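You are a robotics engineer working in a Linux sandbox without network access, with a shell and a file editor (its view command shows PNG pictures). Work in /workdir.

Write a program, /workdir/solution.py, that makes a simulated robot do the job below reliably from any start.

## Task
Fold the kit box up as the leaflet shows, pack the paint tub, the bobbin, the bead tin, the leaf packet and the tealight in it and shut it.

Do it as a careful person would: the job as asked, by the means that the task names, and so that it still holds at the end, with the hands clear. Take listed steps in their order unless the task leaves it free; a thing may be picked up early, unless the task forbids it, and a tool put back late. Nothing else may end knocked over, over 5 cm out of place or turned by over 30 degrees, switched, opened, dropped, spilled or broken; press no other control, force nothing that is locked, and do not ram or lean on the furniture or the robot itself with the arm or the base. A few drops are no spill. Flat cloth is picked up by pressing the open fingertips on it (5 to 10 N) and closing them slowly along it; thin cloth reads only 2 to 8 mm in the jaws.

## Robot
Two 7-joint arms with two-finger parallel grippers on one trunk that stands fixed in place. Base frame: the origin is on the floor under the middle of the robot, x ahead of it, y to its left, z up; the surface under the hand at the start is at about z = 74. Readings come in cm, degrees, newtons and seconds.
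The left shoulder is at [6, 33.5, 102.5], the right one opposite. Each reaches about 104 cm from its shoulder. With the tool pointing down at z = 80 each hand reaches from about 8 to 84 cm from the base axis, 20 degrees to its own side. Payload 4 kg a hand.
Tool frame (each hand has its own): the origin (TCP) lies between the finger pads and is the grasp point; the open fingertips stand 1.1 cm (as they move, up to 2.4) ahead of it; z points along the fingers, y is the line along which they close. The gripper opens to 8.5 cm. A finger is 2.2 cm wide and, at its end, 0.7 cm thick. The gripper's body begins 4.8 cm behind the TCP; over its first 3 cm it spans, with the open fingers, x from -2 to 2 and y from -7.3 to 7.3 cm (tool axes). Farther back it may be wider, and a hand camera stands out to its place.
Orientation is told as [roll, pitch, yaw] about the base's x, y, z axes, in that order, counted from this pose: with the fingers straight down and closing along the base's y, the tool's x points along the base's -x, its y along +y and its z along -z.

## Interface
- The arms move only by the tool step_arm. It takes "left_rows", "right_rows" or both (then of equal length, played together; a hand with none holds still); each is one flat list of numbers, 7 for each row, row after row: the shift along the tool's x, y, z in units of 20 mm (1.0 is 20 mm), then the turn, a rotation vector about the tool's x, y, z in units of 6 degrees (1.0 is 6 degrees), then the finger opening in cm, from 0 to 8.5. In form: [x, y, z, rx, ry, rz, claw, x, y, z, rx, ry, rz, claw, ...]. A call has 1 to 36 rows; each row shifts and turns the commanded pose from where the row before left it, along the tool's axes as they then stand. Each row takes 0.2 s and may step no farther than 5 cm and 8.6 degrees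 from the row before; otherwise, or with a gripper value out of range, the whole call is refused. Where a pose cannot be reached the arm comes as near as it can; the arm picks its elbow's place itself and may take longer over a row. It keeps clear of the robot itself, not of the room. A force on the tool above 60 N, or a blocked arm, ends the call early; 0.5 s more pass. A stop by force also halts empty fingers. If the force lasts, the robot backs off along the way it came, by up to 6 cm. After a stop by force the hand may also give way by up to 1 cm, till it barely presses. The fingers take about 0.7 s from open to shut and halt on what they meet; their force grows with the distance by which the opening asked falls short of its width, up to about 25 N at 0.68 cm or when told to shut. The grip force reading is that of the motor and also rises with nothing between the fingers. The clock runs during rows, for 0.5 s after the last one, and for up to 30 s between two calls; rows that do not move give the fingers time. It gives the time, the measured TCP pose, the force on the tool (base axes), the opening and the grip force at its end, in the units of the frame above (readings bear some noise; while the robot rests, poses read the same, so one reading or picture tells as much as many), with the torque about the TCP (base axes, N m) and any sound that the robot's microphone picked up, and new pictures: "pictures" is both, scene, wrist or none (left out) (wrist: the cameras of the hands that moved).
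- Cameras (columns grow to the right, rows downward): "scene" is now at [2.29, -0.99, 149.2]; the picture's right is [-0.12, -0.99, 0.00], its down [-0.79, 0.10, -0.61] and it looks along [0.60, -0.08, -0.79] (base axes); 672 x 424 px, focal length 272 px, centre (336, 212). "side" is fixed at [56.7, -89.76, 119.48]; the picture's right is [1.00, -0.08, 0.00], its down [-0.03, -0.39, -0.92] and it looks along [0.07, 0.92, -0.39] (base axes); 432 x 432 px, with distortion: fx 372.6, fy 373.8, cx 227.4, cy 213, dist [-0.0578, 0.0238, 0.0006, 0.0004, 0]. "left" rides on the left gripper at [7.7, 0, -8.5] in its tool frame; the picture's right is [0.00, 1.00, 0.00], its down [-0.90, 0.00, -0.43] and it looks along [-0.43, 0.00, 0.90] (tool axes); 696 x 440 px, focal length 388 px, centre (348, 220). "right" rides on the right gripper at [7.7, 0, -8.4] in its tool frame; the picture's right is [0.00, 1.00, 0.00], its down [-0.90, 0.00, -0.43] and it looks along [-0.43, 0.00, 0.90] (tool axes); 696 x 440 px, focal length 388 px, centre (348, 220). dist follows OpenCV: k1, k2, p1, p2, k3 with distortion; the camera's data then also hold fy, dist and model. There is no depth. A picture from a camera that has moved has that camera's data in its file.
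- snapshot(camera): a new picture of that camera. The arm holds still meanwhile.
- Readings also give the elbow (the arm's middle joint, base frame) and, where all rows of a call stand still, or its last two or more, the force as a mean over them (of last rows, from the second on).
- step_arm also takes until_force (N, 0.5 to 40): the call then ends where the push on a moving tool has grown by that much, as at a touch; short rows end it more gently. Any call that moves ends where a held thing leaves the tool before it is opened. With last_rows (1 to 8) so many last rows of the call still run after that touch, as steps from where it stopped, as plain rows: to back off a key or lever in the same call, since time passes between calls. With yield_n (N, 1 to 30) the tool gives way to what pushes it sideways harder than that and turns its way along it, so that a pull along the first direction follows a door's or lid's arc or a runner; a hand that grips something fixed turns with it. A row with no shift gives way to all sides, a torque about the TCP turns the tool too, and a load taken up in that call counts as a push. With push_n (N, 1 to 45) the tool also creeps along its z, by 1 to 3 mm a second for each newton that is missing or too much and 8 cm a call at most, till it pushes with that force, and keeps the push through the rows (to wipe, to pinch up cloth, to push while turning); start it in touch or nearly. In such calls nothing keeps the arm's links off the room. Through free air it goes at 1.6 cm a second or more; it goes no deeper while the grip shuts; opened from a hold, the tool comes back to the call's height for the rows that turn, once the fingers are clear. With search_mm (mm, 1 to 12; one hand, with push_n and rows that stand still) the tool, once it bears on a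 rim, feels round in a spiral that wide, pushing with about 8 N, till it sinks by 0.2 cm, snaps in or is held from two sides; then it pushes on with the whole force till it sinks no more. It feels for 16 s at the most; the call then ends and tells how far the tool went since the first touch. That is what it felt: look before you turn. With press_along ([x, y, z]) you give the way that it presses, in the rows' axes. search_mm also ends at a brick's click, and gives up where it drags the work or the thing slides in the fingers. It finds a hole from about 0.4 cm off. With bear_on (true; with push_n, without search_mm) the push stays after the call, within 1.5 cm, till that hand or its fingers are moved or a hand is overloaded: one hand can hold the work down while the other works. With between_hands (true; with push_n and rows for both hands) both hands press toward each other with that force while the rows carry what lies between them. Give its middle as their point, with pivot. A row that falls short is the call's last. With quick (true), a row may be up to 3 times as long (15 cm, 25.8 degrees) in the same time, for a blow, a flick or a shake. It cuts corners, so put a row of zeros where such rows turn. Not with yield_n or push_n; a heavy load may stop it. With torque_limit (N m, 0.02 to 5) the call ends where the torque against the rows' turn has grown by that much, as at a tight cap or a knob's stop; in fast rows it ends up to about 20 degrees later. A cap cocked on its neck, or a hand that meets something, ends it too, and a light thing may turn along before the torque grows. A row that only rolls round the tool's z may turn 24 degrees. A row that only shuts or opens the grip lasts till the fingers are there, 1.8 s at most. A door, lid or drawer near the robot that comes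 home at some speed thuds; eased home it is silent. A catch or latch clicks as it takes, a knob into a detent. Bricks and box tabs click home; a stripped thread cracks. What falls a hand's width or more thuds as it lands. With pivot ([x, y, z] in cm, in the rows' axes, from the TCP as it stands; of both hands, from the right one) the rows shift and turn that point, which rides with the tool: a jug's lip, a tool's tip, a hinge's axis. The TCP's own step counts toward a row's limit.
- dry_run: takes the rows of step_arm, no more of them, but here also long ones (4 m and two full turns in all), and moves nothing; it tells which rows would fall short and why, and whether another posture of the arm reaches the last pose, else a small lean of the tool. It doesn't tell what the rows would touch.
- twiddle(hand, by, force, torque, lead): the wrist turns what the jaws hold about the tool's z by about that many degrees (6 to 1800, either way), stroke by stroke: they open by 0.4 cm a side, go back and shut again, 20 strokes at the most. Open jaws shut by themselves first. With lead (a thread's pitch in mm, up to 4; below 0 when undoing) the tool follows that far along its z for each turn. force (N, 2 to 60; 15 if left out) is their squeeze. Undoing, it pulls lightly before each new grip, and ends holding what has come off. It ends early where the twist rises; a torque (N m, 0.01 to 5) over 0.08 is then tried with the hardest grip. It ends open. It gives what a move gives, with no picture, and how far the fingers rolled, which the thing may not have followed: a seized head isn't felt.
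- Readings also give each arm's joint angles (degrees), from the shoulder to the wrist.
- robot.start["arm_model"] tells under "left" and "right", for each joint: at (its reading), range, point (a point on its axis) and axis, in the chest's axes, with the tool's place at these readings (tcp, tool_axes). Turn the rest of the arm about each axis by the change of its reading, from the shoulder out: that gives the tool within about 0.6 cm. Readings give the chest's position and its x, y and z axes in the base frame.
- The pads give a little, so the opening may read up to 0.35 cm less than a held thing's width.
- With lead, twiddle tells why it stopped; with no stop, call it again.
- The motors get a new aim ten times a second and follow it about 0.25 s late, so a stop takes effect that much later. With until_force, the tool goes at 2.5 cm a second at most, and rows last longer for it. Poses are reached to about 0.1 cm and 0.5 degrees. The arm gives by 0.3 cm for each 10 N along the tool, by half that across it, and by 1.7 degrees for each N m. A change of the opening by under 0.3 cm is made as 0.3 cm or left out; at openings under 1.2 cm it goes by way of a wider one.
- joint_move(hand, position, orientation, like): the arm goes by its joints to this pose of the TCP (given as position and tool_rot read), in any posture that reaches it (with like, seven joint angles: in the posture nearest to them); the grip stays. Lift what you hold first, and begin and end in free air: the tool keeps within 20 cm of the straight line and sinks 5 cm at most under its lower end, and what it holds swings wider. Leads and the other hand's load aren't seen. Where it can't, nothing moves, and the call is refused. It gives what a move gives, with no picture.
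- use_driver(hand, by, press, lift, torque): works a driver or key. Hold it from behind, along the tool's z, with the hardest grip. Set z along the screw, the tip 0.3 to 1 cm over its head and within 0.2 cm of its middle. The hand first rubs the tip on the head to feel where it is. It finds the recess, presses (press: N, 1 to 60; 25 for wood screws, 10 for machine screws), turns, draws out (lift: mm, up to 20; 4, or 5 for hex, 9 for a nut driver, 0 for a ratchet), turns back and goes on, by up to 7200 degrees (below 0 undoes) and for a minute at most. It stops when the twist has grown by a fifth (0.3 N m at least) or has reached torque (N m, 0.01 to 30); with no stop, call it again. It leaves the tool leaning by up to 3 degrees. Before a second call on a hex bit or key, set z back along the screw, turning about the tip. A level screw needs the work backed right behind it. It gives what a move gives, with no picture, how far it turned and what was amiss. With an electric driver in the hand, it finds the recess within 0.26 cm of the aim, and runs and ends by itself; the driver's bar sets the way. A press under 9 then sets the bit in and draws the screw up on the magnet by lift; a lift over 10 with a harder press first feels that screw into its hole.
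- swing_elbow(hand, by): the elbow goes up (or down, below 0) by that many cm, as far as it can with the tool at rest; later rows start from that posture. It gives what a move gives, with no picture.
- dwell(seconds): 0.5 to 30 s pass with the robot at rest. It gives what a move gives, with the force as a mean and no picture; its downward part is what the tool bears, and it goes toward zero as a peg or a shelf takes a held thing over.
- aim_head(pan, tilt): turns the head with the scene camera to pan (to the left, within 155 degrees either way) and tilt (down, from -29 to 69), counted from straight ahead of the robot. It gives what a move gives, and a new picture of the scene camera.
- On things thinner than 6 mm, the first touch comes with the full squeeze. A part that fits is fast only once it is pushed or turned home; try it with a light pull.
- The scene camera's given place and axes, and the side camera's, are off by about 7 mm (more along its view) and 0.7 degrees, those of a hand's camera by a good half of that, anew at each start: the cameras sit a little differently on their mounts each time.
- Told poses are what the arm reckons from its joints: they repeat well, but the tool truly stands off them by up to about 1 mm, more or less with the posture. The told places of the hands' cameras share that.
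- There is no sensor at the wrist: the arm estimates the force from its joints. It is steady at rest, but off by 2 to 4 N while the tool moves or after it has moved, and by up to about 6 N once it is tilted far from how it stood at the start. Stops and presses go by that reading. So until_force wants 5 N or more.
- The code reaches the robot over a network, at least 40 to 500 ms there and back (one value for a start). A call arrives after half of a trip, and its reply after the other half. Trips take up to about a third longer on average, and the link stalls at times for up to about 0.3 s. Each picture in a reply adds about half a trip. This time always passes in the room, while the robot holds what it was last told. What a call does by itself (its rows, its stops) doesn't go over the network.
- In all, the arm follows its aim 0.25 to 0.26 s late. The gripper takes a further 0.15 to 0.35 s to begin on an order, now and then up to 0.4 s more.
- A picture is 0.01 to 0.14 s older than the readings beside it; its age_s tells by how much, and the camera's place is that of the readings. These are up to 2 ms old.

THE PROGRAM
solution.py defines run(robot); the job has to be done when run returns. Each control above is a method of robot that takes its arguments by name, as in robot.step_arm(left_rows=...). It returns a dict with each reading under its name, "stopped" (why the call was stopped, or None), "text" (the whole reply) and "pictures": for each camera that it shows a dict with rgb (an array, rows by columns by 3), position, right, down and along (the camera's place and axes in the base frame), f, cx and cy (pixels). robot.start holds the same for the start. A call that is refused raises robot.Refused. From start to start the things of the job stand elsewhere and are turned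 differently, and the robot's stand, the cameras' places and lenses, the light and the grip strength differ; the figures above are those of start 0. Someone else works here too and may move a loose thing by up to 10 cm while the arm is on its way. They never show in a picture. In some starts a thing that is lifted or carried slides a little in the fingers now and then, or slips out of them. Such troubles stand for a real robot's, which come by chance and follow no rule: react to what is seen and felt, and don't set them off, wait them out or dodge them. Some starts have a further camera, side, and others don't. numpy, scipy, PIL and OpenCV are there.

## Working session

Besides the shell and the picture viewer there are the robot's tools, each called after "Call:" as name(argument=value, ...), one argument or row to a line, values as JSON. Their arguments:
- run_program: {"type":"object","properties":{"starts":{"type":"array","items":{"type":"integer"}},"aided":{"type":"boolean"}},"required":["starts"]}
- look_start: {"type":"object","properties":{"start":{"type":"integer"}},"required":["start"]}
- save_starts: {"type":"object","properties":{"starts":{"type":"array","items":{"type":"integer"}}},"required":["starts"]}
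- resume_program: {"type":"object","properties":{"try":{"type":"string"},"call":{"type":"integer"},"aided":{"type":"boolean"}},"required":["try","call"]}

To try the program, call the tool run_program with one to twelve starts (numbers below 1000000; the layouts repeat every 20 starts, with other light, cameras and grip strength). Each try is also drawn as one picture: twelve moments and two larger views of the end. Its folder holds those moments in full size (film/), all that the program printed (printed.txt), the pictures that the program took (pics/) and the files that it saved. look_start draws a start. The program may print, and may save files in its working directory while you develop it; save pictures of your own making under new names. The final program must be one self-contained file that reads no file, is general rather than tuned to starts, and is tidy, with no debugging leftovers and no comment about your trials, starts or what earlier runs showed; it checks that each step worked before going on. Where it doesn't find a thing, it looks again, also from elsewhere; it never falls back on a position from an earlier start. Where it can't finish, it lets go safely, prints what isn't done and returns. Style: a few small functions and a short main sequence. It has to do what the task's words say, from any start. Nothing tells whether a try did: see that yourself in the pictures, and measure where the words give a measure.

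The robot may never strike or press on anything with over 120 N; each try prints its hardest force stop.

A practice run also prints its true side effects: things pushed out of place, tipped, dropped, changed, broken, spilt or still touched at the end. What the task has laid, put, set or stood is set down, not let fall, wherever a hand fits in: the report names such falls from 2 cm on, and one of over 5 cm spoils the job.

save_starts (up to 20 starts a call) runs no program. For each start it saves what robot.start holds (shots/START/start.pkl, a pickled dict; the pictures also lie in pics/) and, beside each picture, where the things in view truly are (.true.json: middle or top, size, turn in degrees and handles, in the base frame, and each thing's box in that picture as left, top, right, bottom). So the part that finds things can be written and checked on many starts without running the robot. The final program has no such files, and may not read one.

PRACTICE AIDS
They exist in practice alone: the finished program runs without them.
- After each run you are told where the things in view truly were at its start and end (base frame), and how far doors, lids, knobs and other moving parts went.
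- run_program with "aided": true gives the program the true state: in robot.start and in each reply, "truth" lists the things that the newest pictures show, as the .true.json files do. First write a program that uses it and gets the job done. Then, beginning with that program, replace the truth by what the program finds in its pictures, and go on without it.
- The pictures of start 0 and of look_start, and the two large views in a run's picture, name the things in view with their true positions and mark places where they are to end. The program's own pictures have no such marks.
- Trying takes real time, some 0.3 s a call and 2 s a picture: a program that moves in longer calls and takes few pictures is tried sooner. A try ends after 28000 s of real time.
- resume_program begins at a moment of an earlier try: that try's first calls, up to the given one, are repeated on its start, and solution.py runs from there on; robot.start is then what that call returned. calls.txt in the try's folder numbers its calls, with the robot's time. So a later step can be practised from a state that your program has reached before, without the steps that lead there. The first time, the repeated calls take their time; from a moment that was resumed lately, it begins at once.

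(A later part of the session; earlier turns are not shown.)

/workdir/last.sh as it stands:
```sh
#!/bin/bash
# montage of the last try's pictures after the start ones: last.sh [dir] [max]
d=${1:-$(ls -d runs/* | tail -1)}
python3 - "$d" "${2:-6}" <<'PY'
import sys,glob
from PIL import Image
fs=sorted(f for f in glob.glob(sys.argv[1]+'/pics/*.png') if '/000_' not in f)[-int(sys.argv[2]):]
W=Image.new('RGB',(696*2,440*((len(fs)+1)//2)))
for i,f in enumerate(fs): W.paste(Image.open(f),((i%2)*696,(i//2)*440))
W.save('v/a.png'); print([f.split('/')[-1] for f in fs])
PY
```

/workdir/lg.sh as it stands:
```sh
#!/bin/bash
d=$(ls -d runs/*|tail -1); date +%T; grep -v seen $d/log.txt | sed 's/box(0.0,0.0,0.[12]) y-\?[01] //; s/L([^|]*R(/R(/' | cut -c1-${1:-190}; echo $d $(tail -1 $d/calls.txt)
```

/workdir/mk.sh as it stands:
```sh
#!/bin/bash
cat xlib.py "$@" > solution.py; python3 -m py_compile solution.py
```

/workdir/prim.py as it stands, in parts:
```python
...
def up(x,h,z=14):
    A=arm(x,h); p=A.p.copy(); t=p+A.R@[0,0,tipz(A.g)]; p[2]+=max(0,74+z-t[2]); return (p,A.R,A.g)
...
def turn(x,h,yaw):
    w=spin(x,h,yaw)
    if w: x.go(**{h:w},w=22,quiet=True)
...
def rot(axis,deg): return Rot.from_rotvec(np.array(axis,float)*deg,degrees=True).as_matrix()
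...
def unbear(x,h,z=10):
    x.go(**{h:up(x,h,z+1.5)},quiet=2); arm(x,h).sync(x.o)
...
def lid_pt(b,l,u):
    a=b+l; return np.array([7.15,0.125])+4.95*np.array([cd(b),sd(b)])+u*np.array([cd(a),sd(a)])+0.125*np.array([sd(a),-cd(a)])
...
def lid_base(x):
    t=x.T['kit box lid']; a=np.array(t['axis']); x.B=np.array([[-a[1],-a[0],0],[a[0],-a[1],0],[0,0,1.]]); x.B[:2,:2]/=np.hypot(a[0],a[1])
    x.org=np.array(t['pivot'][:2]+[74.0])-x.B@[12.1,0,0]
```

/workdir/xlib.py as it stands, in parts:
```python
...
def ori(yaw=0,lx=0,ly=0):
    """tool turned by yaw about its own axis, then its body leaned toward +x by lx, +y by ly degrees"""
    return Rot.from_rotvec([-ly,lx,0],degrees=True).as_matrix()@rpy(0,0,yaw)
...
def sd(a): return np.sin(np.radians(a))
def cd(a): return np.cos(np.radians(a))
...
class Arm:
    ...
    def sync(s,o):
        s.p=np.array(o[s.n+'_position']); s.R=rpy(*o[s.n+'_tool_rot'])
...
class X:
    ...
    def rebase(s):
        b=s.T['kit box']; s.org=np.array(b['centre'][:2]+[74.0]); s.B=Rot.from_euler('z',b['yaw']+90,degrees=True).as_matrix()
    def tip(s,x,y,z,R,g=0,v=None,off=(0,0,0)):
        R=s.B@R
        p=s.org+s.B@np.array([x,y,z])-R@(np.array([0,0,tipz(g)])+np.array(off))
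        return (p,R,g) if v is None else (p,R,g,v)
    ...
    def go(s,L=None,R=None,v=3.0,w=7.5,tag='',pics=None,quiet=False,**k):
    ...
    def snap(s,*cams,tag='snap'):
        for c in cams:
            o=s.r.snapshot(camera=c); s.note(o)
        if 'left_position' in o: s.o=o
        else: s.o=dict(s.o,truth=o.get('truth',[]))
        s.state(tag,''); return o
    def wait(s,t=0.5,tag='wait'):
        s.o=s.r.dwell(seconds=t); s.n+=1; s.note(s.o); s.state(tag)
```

```bash
cd /workdir; ./lg.sh 200; ./last.sh "" 4
```

```text
08:23:26
z0=-0.03 r0=4.12
[pry] #4 R(29.19,0.06,3.10) e(0.4,0.0,0.6) F(9.8,2.8,3.7) | LS=89 RS=89 LBE=92 RBE=93 BW=40 FL=52 box(1.8,-0.2,4.8) y-2 tilt40  
[off] #5 R(31.01,-0.06,2.64) F(0.6,0.3,-1.8) | FL=22 box(1.8,-0.2,4.8) y-2 tilt40  
[fold] #7 R(26.74,-0.14,3.26) F(4.4,0.9,-1.7) | FL=89 box(1.8,-0.2,4.8) y-2 tilt40  
[over] #8 R(23.80,-0.30,1.88) e(0.4,-0.4,1.2) F(2.8,-4.3,14.2) | FL=150 box(1.8,-0.2,4.8) y-2 tilt40  
[wait] #9 R(23.76,-0.35,1.72) e(0.3,-0.4,1.0) F(1.7,-4.9,10.9) | FL=153 box(1.8,-0.2,4.8) y-2 tilt40  
[release] #10 R(27.98,-0.01,6.98) F(1.1,-0.3,-0.8) | FL=88 box(1.8,-0.2,4.8) y-2 tilt40  
[snap] #12 |  box(1.8,-0.2,4.8) y-2 tilt40  
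z0=-0.02 r0=4.12
[pry] #16 R(19.01,-13.46,2.74) e(-0.0,-0.9,0.2) F(-1.4,-9.9,3.4) | RW=42 box(1.8,-0.2,4.8) y-2 tilt40  
[off] #17 R(18.99,-14.90,2.56) F(0.0,0.2,-1.1) | RW=16 box(1.8,-0.2,4.8) y-2 tilt40  
[fold] #19 R(18.99,-10.62,3.30) F(2.2,-2.6,-2.6) | RW=88 box(1.8,-0.2,4.8) y-2 tilt40  
[over] #20 R(18.99,-7.50,1.59) F(1.7,-2.4,0.8) | RW=156 box(1.8,-0.2,4.8) y-2 tilt40  
[wait] #21 R(18.99,-7.46,1.57) F(1.9,-2.1,0.6) |  box(1.8,-0.2,4.8) y-2 tilt40  
[release] #22 R(19.00,-11.85,7.15) F(-0.2,1.0,-1.3) | RW=90 box(1.8,-0.2,4.8) y-2 tilt40  
[bear] #24 R(17.96,-3.99,0.58) e(-0.0,-0.0,0.3) F(-11.7,-2.3,34.8) |  box(1.8,-0.2,4.8) y-2 tilt40  
[look] #26 L(19.03,11.98,11.93) F(0.5,-1.4,0.7) |  box(1.8,-0.2,4.8) y-2 tilt40  
z0=-0.16 r0=4.09
[pry] #30 L(19.14,13.35,2.60) e(0.2,0.9,0.2) F(-2.8,10.7,3.5) | LW=43 box(1.8,0.0,4.8) y-2 tilt40  
[off] #31 L(18.98,14.82,2.67) F(0.5,-1.6,0.5) | LW=17 box(1.8,0.0,4.8) y-2 tilt40  
[fold] #33 L(19.02,10.62,3.32) F(-1.4,2.6,-0.5) | LW=87 box(1.8,0.0,4.8) y-2 tilt40  
[over] #34 L(18.98,8.55,2.80) e(0.0,1.2,1.3) F(-0.4,3.1,1.8) | LW=123 box(1.8,0.0,4.8) y-2 tilt40  ['left hand out of reach, approached as far as the arm can: row 8 (row 8: joint 4 at its end (1 is at
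runs/049_start9 178 485.2 s step_arm
['189_scene.png', '203_right.png', '219_left.png', '219_scene.png']
```

```bash
cd /workdir; cat >> prim.py <<'E'
def pinch_pose(x,t,g,s,yaw,dx=0,lift=0,depth=2.6):
    Q=rot([0,1,0],t); B=np.array([7.15,0,0.0]); R=ori(yaw,0,s*40)
    p=np.array([-6.78,s*3,depth])+lift*-R[:,2]
    return x.tip(*(B+Q@(p-B)+[dx,0,0]),Q@R,g)
def shut(x,h,yaw,Y,bk=82):
    R=ori(yaw); off=(-round(R[0,0])*1.1,0,0)
    Q=lambda c,v=None:x.tip(c[0],Y,c[1],R,0,v,off)
    def C(b,l,d=0):
        if b+l<90: return Q(lid_pt(b,l,13.4)-[0,2.1])
        return Q(lid_pt(b,l,11.3)-[0,d])
    x.go(**{h:[Q((24.5,20)),C(22,0)]},quiet=True)
    x.go(**{h:[C(b,max(0,(b-45)/3)) for b in range(25,77,3)]},v=1,tag='a85',pics='scene')
    x.go(**{h:[C(min(bk,78+(l-15)/3),l) for l in range(15,56,5)]},v=1,tag='l55',pics='scene')
    for l in (65,72,79,86,92): x.go(**{h:C(bk,l)},v=0.5,tag=f'l{l}',pics='both' if l in (72,86) else None)
    for b,d in ((85,0.2),(88,0.4),(90,0.6),(92,0.9)): x.go(**{h:C(b,180-b,d)},v=0.2,tag=f'b{b}')
    x.go(**{h:up(x,h,14)},v=1,tag='up',pics='both'); x.wait(3)
E
cat > e29.py <<'E'
def run(robot):
    x=X(robot,[46,-18,74]); T=x.tip; lid_base(x); x.R.yaw=-270; x.L.yaw=270
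    C=lambda a,r=3.25:T(19,9.2+r*cd(a)+0.125*sd(a),0.125+r*sd(a)-0.125*cd(a),ori(270,0,15),0,None,(-1.1,0,0))
    x.go(L=[C(a) for a in range(125,161,5)]+[C(160)]*15,v=0.5,tag='over')
    x.go(L=[C(a) for a in range(150,79,-10)]+[T(19,13,8,ori(270,0,15)),T(10,18,22,ori(270,0,15))],v=1.5,tag='release'); turn(x,'L',90)
    unbear(x,'R',12); x.go(R=T(22,-18,16,ori(-270)),quiet=True); turn(x,'R',-180); x.snap('scene')
    P=lambda t,g,**k:pinch_pose(x,t,g,1,90,**k)
    x.go(L=[P(38,7,lift=9),P(38,7),P(38,0),P(38,0)],v=2,tag='pinch',pics='scene')
    x.go(L=[P(t,0) for t in range(35,-1,-5)],v=1.5,w=4,tag='flat',pics='scene')
    x.go(L=[P(0,4),P(0,4),P(0,4,lift=8)],v=2,tag='free',pics='both'); x.rebase()
    x.go(L=T(-8,9,12,ori(90,0,25)),quiet=True); turn(x,'L',0); R=ori(0,0,25)
    x.go(L=[T(-7.9,5,8,R),T(-7.9,5,5.9,R)],quiet=True)
    x.go(L=[T(-7.9,5,5.6,R)]*4,push_n=12,bear_on=True,press_along=list(R.T@[0,0,-1.]),tag='bear'); x.L.sync(x.o)
    shut(x,'R',-180,-3)
    unbear(x,'L',16); x.snap('scene','side'); x.wait(5)
E
./mk.sh prim.py e29.py
```

```text
(no output)
```

Call:
resume_program(
  try="049_start9",
  call=178,
  aided=true,
)

```text
start 9: the program ran to its end; ended at 577 s after 32 calls; force stops 4, the hardest at 64 N; side effects: kit box lid is still touched; picture: runs/050_start9/film.png
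truly, at the start (base frame, cm): kit box middle [52.5, -18.0, 74.1], turned -90.0 degrees; paint tub middle [61.0, 16.0, 76.4], turned -90.0 degrees; kit box inside top [52.7, -18.0, 74.3], turned -90.0 degrees; bobbin middle [61.0, 6.0, 76.1], turned -90.0 degrees; bead tin middle [53.5, 11.0, 76.0], turned -90.0 degrees; leaf packet middle [46.0, 16.0, 75.9], turned -90.0 degrees; tealight middle [46.0, 5.5, 76.4], turned -90.0 degrees; kit box right side middle [52.5, -30.1, 74.1], turned to 0.0 degrees (shut 90.0, open 0.0); kit box right front ear middle [42.8, -30.1, 74.1], turned to -0.0 degrees (shut 90.0, open 0.0); goods work board middle [53.5, 11.0, 74.4], turned -90.0 degrees; kit box front wall middle [42.9, -18.0, 74.1], turned to -0.0 degrees (shut 90.0, open 0.0); kit box wall top middle [40.1, -18.0, 74.1], turned to -0.0 degrees (shut 90.0, open 0.0); kit box inner wall middle [37.4, -18.0, 74.1], turned to -0.0 degrees (shut 90.0, open 0.0); kit box right back ear middle [62.1, -30.1, 74.1], turned to 0.0 degrees (shut 90.0, open 0.0); kit box back wall middle [62.2, -18.0, 74.1], turned to -0.0 degrees (shut 90.0, open 0.0); kit box left side middle [52.5, -5.9, 74.1], turned to 0.0 degrees (shut 90.0, open 0.0)
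truly, at the end (base frame, cm): kit box middle [46.0, -18.4, 74.2], turned -92.0 degrees; paint tub middle [61.0, 16.0, 76.4], turned -90.0 degrees; kit box inside top [46.2, -18.4, 74.3], turned -92.0 degrees; bobbin middle [61.0, 6.0, 76.1], turned -90.0 degrees; bead tin middle [53.5, 11.0, 76.0], turned -90.0 degrees; leaf packet middle [46.0, 16.0, 75.9], turned -90.0 degrees; tealight middle [46.0, 5.5, 76.4], turned -90.0 degrees; kit box lid flap middle [42.8, -18.3, 86.4], turned to 87.9 degrees (shut 90.0, open 0.0); kit box lid middle [49.2, -18.6, 83.4], turned to 59.3 degrees (shut 90.0, open 0.0); kit box right lid wing middle [47.3, -27.7, 82.2], turned to 89.5 degrees (shut 90.0, open 0.0); kit box wall top middle [39.2, -18.1, 79.0], turned to 94.9 degrees (shut 90.0, open 0.0); kit box left lid wing middle [48.1, -9.3, 82.2], turned to 88.7 degrees (shut 90.0, open 0.0); kit box inner wall middle [39.6, -18.2, 76.6], turned to 84.2 degrees (shut 90.0, open 0.0); kit box front wall middle [38.9, -18.1, 76.6], turned to 89.4 degrees (shut 90.0, open 0.0); kit box right side middle [45.6, -28.1, 76.6], turned to 89.8 degrees (shut 90.0, open 0.0); kit box right back ear middle [52.6, -25.6, 76.6], turned to 89.0 degrees (shut 90.0, open 0.0)
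truly, parts that move: kit box right side turns from 90 (shut) to 0 (open) degrees: 0 at the start, 0 to 89.8 on the way, 89.8 at the end; kit box right front ear turns from 90 (shut) to 0 (open) degrees: -0 at the start, -0 to -0 on the way, -0 at the end; kit box front wall turns from 90 (shut) to 0 (open) degrees: -0 at the start, -0 to 89.5 on the way, 89.4 at the end; kit box wall top turns from 90 (shut) to 0 (open) degrees: -0 at the start, -0 to 94.9 on the way, 94.9 at the end; kit box inner wall turns from 90 (shut) to 0 (open) degrees: -0 at the start, -0 to 92.2 on the way, 84.2 at the end; kit box right back ear turns from 90 (shut) to 0 (open) degrees: 0 at the start, 0 to 93.2 on the way, 89 at the end; kit box back wall turns from 90 (shut) to 0 (open) degrees: -0 at the start, -0 to 40.1 on the way, 36.8 at the end; kit box left side turns from 90 (shut) to 0 (open) degrees: 0 at the start, 0 to 89.8 on the way, 89.8 at the end
```

```bash
cd /workdir; ./lg.sh 200; ./last.sh "" 9; python3 -c "
from PIL import Image; i=Image.open('v/a.png'); i.resize((i.width*7//10,i.height*7//10)).save('v/a.png')"
```

```text
08:30:08
[over] #1 L(18.89,7.10,1.15) F(2.2,-0.2,3.8) | LS=89 RS=89 LBE=92 RBE=93 WT=87 BW=40 LW=157 RW=90 FL=88 box(1.7,0.0,4.8) y-2 tilt40  
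[release] #2 L(9.95,17.84,22.03) F(1.2,-1.2,-0.5) | LW=89 box(1.7,0.0,4.8) y-2 tilt40  
[snap] #6 | FW=89 box(1.7,0.0,4.8) y-2 tilt40  
[pinch] #7 L(-2.26,2.78,10.62) F(1.1,-0.2,-2.8) g0.96 | WT=88 BW=38 box(1.8,0.0,5.0) y-2 tilt39  
[flat] #8 L(-6.82,2.76,2.64) F(0.2,-1.4,-0.8) g0.96 |  box(-0.0,0.0,0.8) y-2  
[free] #9 L(-6.84,7.96,8.81) F(-0.3,-0.8,-1.0) g4.04 | LFE=90 WT=87 IW=92 BW=37 box(-0.1,-0.1,0.1) y-2  
[bear] #13 L(-7.90,4.78,5.05) e(-0.0,-0.2,-0.6) F(-1.7,3.6,11.7) |  box(0.0,0.0,0.1) y-2  
[a85] #15 R(10.44,-2.93,16.21) F(2.6,-0.7,-2.2) | LID=5 box(0.0,0.0,0.2) y-2  
[l55] #16 R(0.84,-2.96,12.88) F(2.1,-0.3,0.1) | LID=43 box(0.0,0.0,0.2) y-2  
[l65] #17 R(-0.46,-2.96,11.35) F(2.9,0.4,0.8) | LID=54 box(0.0,0.0,0.2) y-2  
[l72] #18 R(-1.11,-2.95,10.12) F(1.8,0.5,0.2) | LID=62 box(0.0,0.0,0.1) y-2  
[l79] #19 R(-1.67,-2.94,8.90) F(1.1,0.7,0.6) | LID=69 FL=92 box(0.0,0.0,0.1) y-2  
[l86] #20 R(-1.59,-2.94,8.37) e(0.5,0.0,0.9) F(4.2,-1.4,17.3) | LID=74 FL=89 box(0.0,0.0,0.1) y-2  
[l92] #21 R(-1.41,-2.93,8.27) e(0.8,0.0,1.9) F(3.6,-4.1,37.6) | WT=90 IW=89 LID=77 FL=86 box(0.0,0.0,0.1) y-2  
[b85] #22 R(-1.30,-2.88,8.28) e(1.3,0.1,3.3) F(-0.3,0.0,1.2) | WT=94 IW=85 box(0.0,-0.1,0.1) y-2 stopped in row 7 (right hand): the force on the tool passed its limit  ['stops so far: 1, the hardest a
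[b88] #23 R(-1.20,-2.88,8.24) e(1.6,0.0,3.4) F(1.5,-0.8,3.2) | WT=95 IW=84 FL=88 box(0.0,-0.1,0.1) y-2 stopped in row 19 (right hand): the force on the tool passed its limit ['stops so far: 2, the har
[b90] #24 R(-1.03,-2.88,8.20) e(1.9,0.0,3.6) F(1.8,-0.5,3.9) | LID=76 box(-0.1,-0.1,0.1) y-2 stopped in row 19 (right hand): the force on the tool passed its limit ['stops so far: 3, the hardest at 63
[b92] #25 R(-0.92,-2.94,8.15) e(2.2,-0.0,3.9) F(0.4,0.1,4.7) | FL=89 box(-0.1,-0.1,0.1) y-2 stopped in row 19 (right hand): the force on the tool passed its limit ['stops so far: 4, the hardest at 64 
[up] #26 R(-0.96,-2.95,13.95) F(-0.1,0.0,-0.4) | LID=59 FL=88 box(-0.1,-0.1,0.2) y-2  ['stops so far: 4, the hardest at 64 N']
[wait] #27 R(-0.98,-2.95,13.93) F(-0.5,0.2,0.2) |  box(-0.1,-0.1,0.2) y-2  ['stops so far: 4, the hardest at 64 N']
[snap] #28 | RBE=89 box(-0.1,-0.1,0.2) y-2  ['stops so far: 4, the hardest at 64 N']
[wait] #29 R(-0.98,-2.95,13.93) F(-0.4,0.2,0.2) |  box(-0.1,-0.1,0.2) y-2  ['stops so far: 4, the hardest at 64 N']
runs/050_start9 210 577.3 s dwell
['248_scene.png', '250_right.png', '250_scene.png', '252_right.png', '252_scene.png', '258_right.png', '258_scene.png', '261_scene.png', '262_side.png']
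```

View /workdir/v/a.png

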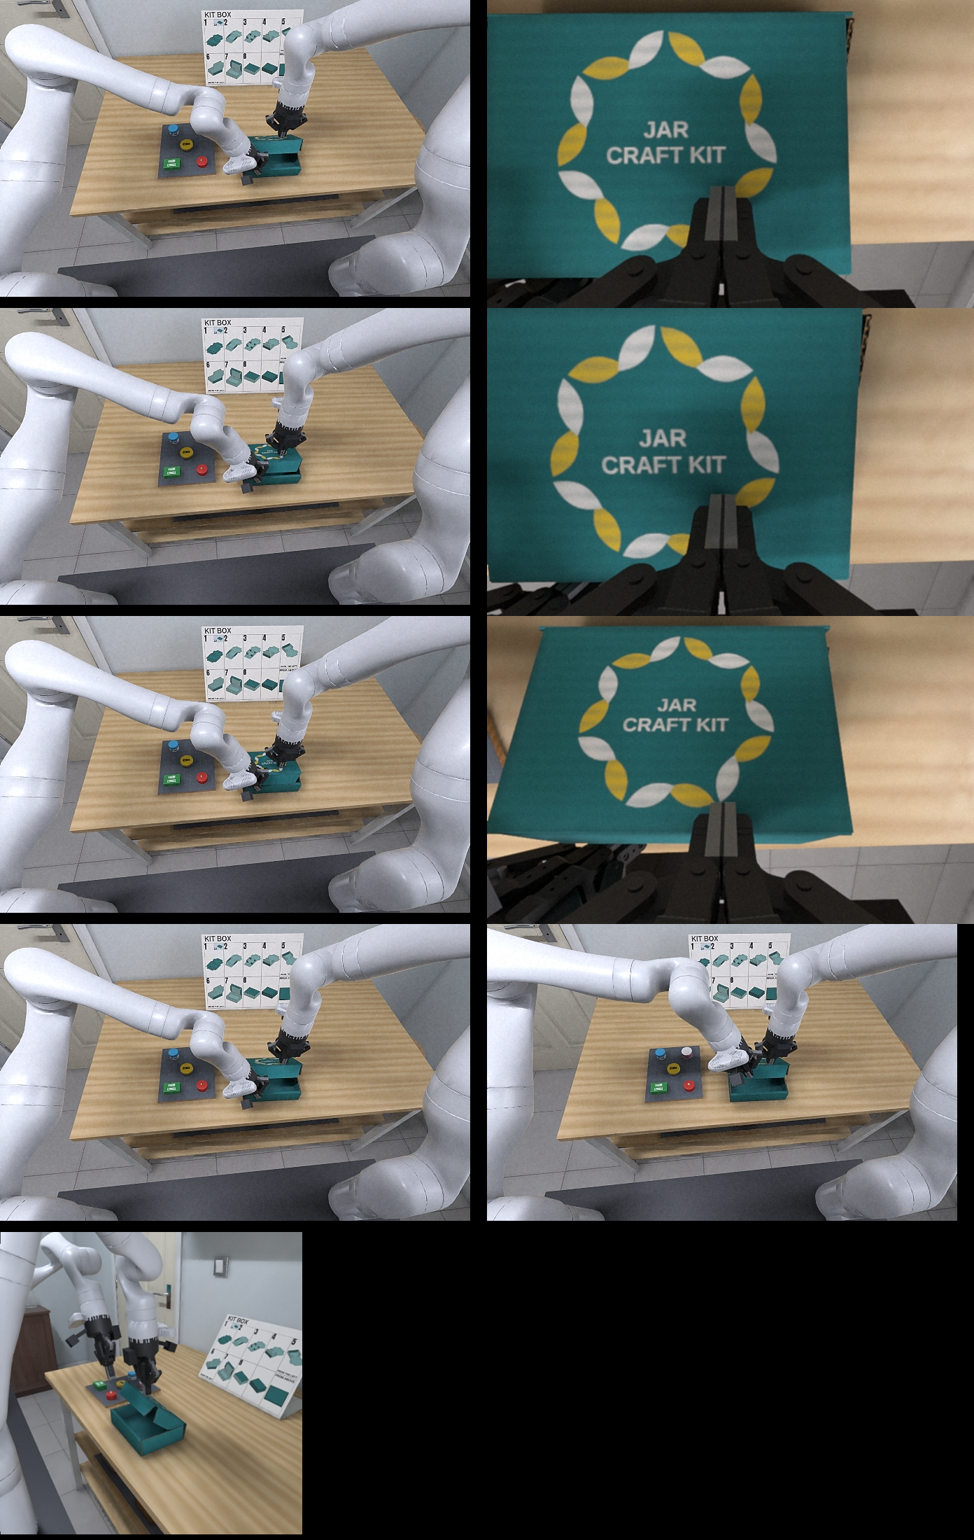

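```bash
cd /workdir
cat > e30.py <<'E'
def run(robot):
    x=X(robot); T=x.tip; x.rebase(); x.R.yaw=-180; x.L.yaw=0; R=ori(-180); Y=-3
    for c in ((-1.75,8.1),(-1.3,8.0),(-0.9,7.9),(-0.5,7.7),(-0.6,7.0),(-0.9,6.3),(-1.3,5.7),(-1.8,5.3),(-2.2,5.0),(-2.5,4.6),(-2.7,4.2)):
        x.go(R=T(c[0],Y,c[1],R),v=0.2,until_force=25,tag=str(c),pics='wrist')
    x.go(R=up(x,'R',7),v=0.3,tag='up',pics='both'); x.go(R=up(x,'R',20),v=1,tag='up',pics='both'); x.wait(3)
    unbear(x,'L',16); x.snap('scene','side'); x.wait(10)
E
./mk.sh prim.py e30.py; sed -n '196,200p' runs/050*/calls.txt
```

```text
196 540.2 s step_arm
197 541.6 s step_arm
198 543.4 s step_arm
199 544.8 s step_arm
200 546.5 s step_arm
```

Call:
resume_program(
  try="050_start9",
  call=198,
  aided=true,
)

```text
start 9: the program ran to its end; ended at 586 s after 18 calls; force stops 1, the hardest at 62 N; side effects: none; picture: runs/051_start9/film.png
truly, at the start (base frame, cm): kit box middle [52.5, -18.0, 74.1], turned -90.0 degrees; paint tub middle [61.0, 16.0, 76.4], turned -90.0 degrees; kit box inside top [52.7, -18.0, 74.3], turned -90.0 degrees; bobbin middle [61.0, 6.0, 76.1], turned -90.0 degrees; bead tin middle [53.5, 11.0, 76.0], turned -90.0 degrees; leaf packet middle [46.0, 16.0, 75.9], turned -90.0 degrees; tealight middle [46.0, 5.5, 76.4], turned -90.0 degrees; kit box right side middle [52.5, -30.1, 74.1], turned to 0.0 degrees (shut 90.0, open 0.0); kit box right front ear middle [42.8, -30.1, 74.1], turned to -0.0 degrees (shut 90.0, open 0.0); goods work board middle [53.5, 11.0, 74.4], turned -90.0 degrees; kit box front wall middle [42.9, -18.0, 74.1], turned to -0.0 degrees (shut 90.0, open 0.0); kit box wall top middle [40.1, -18.0, 74.1], turned to -0.0 degrees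 (shut 90.0, open 0.0); kit box inner wall middle [37.4, -18.0, 74.1], turned to -0.0 degrees (shut 90.0, open 0.0); kit box right back ear middle [62.1, -30.1, 74.1], turned to 0.0 degrees (shut 90.0, open 0.0); kit box back wall middle [62.2, -18.0, 74.1], turned to -0.0 degrees (shut 90.0, open 0.0); kit box left side middle [52.5, -5.9, 74.1], turned to 0.0 degrees (shut 90.0, open 0.0)
truly, at the end (base frame, cm): kit box middle [46.0, -18.4, 74.2], turned -92.0 degrees; paint tub middle [61.0, 16.0, 76.4], turned -90.0 degrees; kit box inside top [46.2, -18.4, 74.3], turned -92.0 degrees; bobbin middle [61.0, 6.0, 76.1], turned -90.0 degrees; bead tin middle [53.5, 11.0, 76.0], turned -90.0 degrees; leaf packet middle [46.0, 16.0, 75.9], turned -90.0 degrees; tealight middle [46.0, 5.5, 76.4], turned -90.0 degrees; kit box lid flap middle [53.7, -18.7, 91.1], turned to 87.9 degrees (shut 90.0, open 0.0); kit box right lid wing middle [53.8, -28.0, 84.7], turned to 89.2 degrees (shut 90.0, open 0.0); kit box wall top middle [39.2, -18.1, 79.0], turned to 94.9 degrees (shut 90.0, open 0.0); kit box lid middle [56.1, -18.8, 84.5], turned to 44.1 degrees (shut 90.0, open 0.0); kit box front wall middle [38.8, -18.1, 76.6], turned to 89.4 degrees (shut 90.0, open 0.0); kit box inner wall middle [39.5, -18.2, 76.6], turned to 84.2 degrees (shut 90.0, open 0.0); kit box left lid wing middle [54.6, -9.5, 84.7], turned to 88.7 degrees (shut 90.0, open 0.0); kit box left side middle [46.4, -8.8, 76.6], turned to 89.8 degrees (shut 90.0, open 0.0); kit box right side middle [45.6, -28.1, 76.6], turned to 89.8 degrees (shut 90.0, open 0.0)
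truly, parts that move: kit box right side turns from 90 (shut) to 0 (open) degrees: 0 at the start, 0 to 89.8 on the way, 89.8 at the end; kit box right front ear turns from 90 (shut) to 0 (open) degrees: -0 at the start, -0 to 89.6 on the way, 89.6 at the end; kit box front wall turns from 90 (shut) to 0 (open) degrees: -0 at the start, -0 to 89.5 on the way, 89.4 at the end; kit box wall top turns from 90 (shut) to 0 (open) degrees: -0 at the start, -0 to 95.1 on the way, 94.9 at the end; kit box inner wall turns from 90 (shut) to 0 (open) degrees: -0 at the start, -0 to 84.2 on the way, 84.2 at the end; kit box right back ear turns from 90 (shut) to 0 (open) degrees: 0 at the start, 0 to 93.2 on the way, 89.2 at the end; kit box back wall turns from 90 (shut) to 0 (open) degrees: -0 at the start, -0 to 90.6 on the way, 87.4 at the end; kit box left side turns from 90 (shut) to 0 (open) degrees: 0 at the start, 0 to 89.8 on the way, 89.8 at the end
```

```bash
cd /workdir; ./lg.sh 240; ./last.sh "" 6; python3 -c "
from PIL import Image; i=Image.open('v/a.png'); i.resize((i.width*7//10,i.height*7//10)).save('v/a.png')"
```

```text
08:33:39
[(-1.75, 8.1)] #1 R(-1.66,-2.94,8.39) e(0.1,0.1,0.3) F(0.1,-0.8,6.0) | LS=89 RS=89 RBE=93 FW=89 WT=87 LID=72 LW=89 RW=90 FL=92 box(0.0,0.0,0.1) y-2  
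[(-1.3, 8.0)] #2 R(-1.34,-2.95,8.31) e(-0.0,0.1,0.3) F(-0.5,1.6,6.4) | RBE=89 LID=77 FL=86 box(0.0,0.0,0.1) y-2  
[(-0.9, 7.9)] #3 R(-0.93,-2.96,8.16) e(-0.0,0.0,0.3) F(-1.0,0.4,7.7) |  box(0.0,0.0,0.1) y-2  
[(-0.5, 7.7)] #4 R(-0.62,-2.95,8.10) e(-0.1,0.1,0.4) F(-2.4,-0.7,8.7) | BW=86 box(0.0,0.0,0.1) y-2  
[(-0.6, 7.0)] #5 R(-0.60,-2.94,8.05) e(0.0,0.1,1.0) F(-4.2,-1.1,22.6) |  box(0.0,0.0,0.1) y-2  
[(-0.9, 6.3)] #6 R(-0.61,-2.94,8.02) e(0.3,0.0,1.7) F(-2.9,-3.3,34.0) | WT=90 box(0.0,0.0,0.1) y-2  
[(-1.3, 5.7)] #7 R(-0.62,-2.94,8.01) e(0.7,0.0,2.3) F(0.3,-5.7,45.1) | WT=92 box(0.0,0.0,0.1) y-2  
[(-1.8, 5.3)] #8 R(-0.61,-2.94,7.96) e(1.1,0.0,2.7) F(6.1,-5.8,50.1) | WT=94 box(0.0,0.0,0.1) y-2  
[(-2.2, 5.0)] #9 R(-0.62,-2.94,7.96) e(1.5,0.0,3.0) F(10.6,-7.0,54.5) |  box(0.0,0.0,0.1) y-2  
[(-2.5, 4.6)] #10 R(-0.49,-2.93,8.02) e(1.9,-0.0,3.4) F(1.4,-0.5,0.0) | BW=87 LID=75 FL=88 box(0.0,0.0,0.2) y-2 stopped in row 3 (right hand): the force on the tool passed its limit  ['stops so far: 1, the hardest at 62 N']
[(-2.7, 4.2)] #11 R(-0.50,-2.97,8.00) e(2.1,-0.1,3.8) F(-0.3,-0.9,1.1) |  box(-0.1,-0.1,0.2) y-2 stopped in row 10 (right hand): the force on the tool changed by as mu ['stops so far: 1, the hardest at 62 N']
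[up] #12 R(-0.53,-2.94,8.03) F(0.9,1.3,0.7) |  box(-0.1,-0.1,0.2) y-2  ['stops so far: 1, the hardest at 62 N']
[up] #13 R(-0.56,-3.01,19.96) F(0.2,0.0,-1.8) | RFE=90 LBE=89 IW=84 LID=44 box(-0.1,-0.1,0.2) y-2  ['stops so far: 1, the hardest at 62 N']
[wait] #14 R(-0.56,-2.99,19.94) F(0.3,0.0,-1.6) |  box(-0.1,-0.1,0.2) y-2  ['stops so far: 1, the hardest at 62 N']
[snap] #15 |  box(-0.1,-0.1,0.2) y-2  ['stops so far: 1, the hardest at 62 N']
[wait] #16 R(-0.56,-3.00,19.93) F(0.2,0.0,-1.6) |  box(-0.1,-0.1,0.2) y-2  ['stops so far: 1, the hardest at 62 N']
runs/051_start9 216 585.7 s dwell
['266_right.png', '266_scene.png', '267_right.png', '267_scene.png', '270_scene.png', '271_side.png']
```

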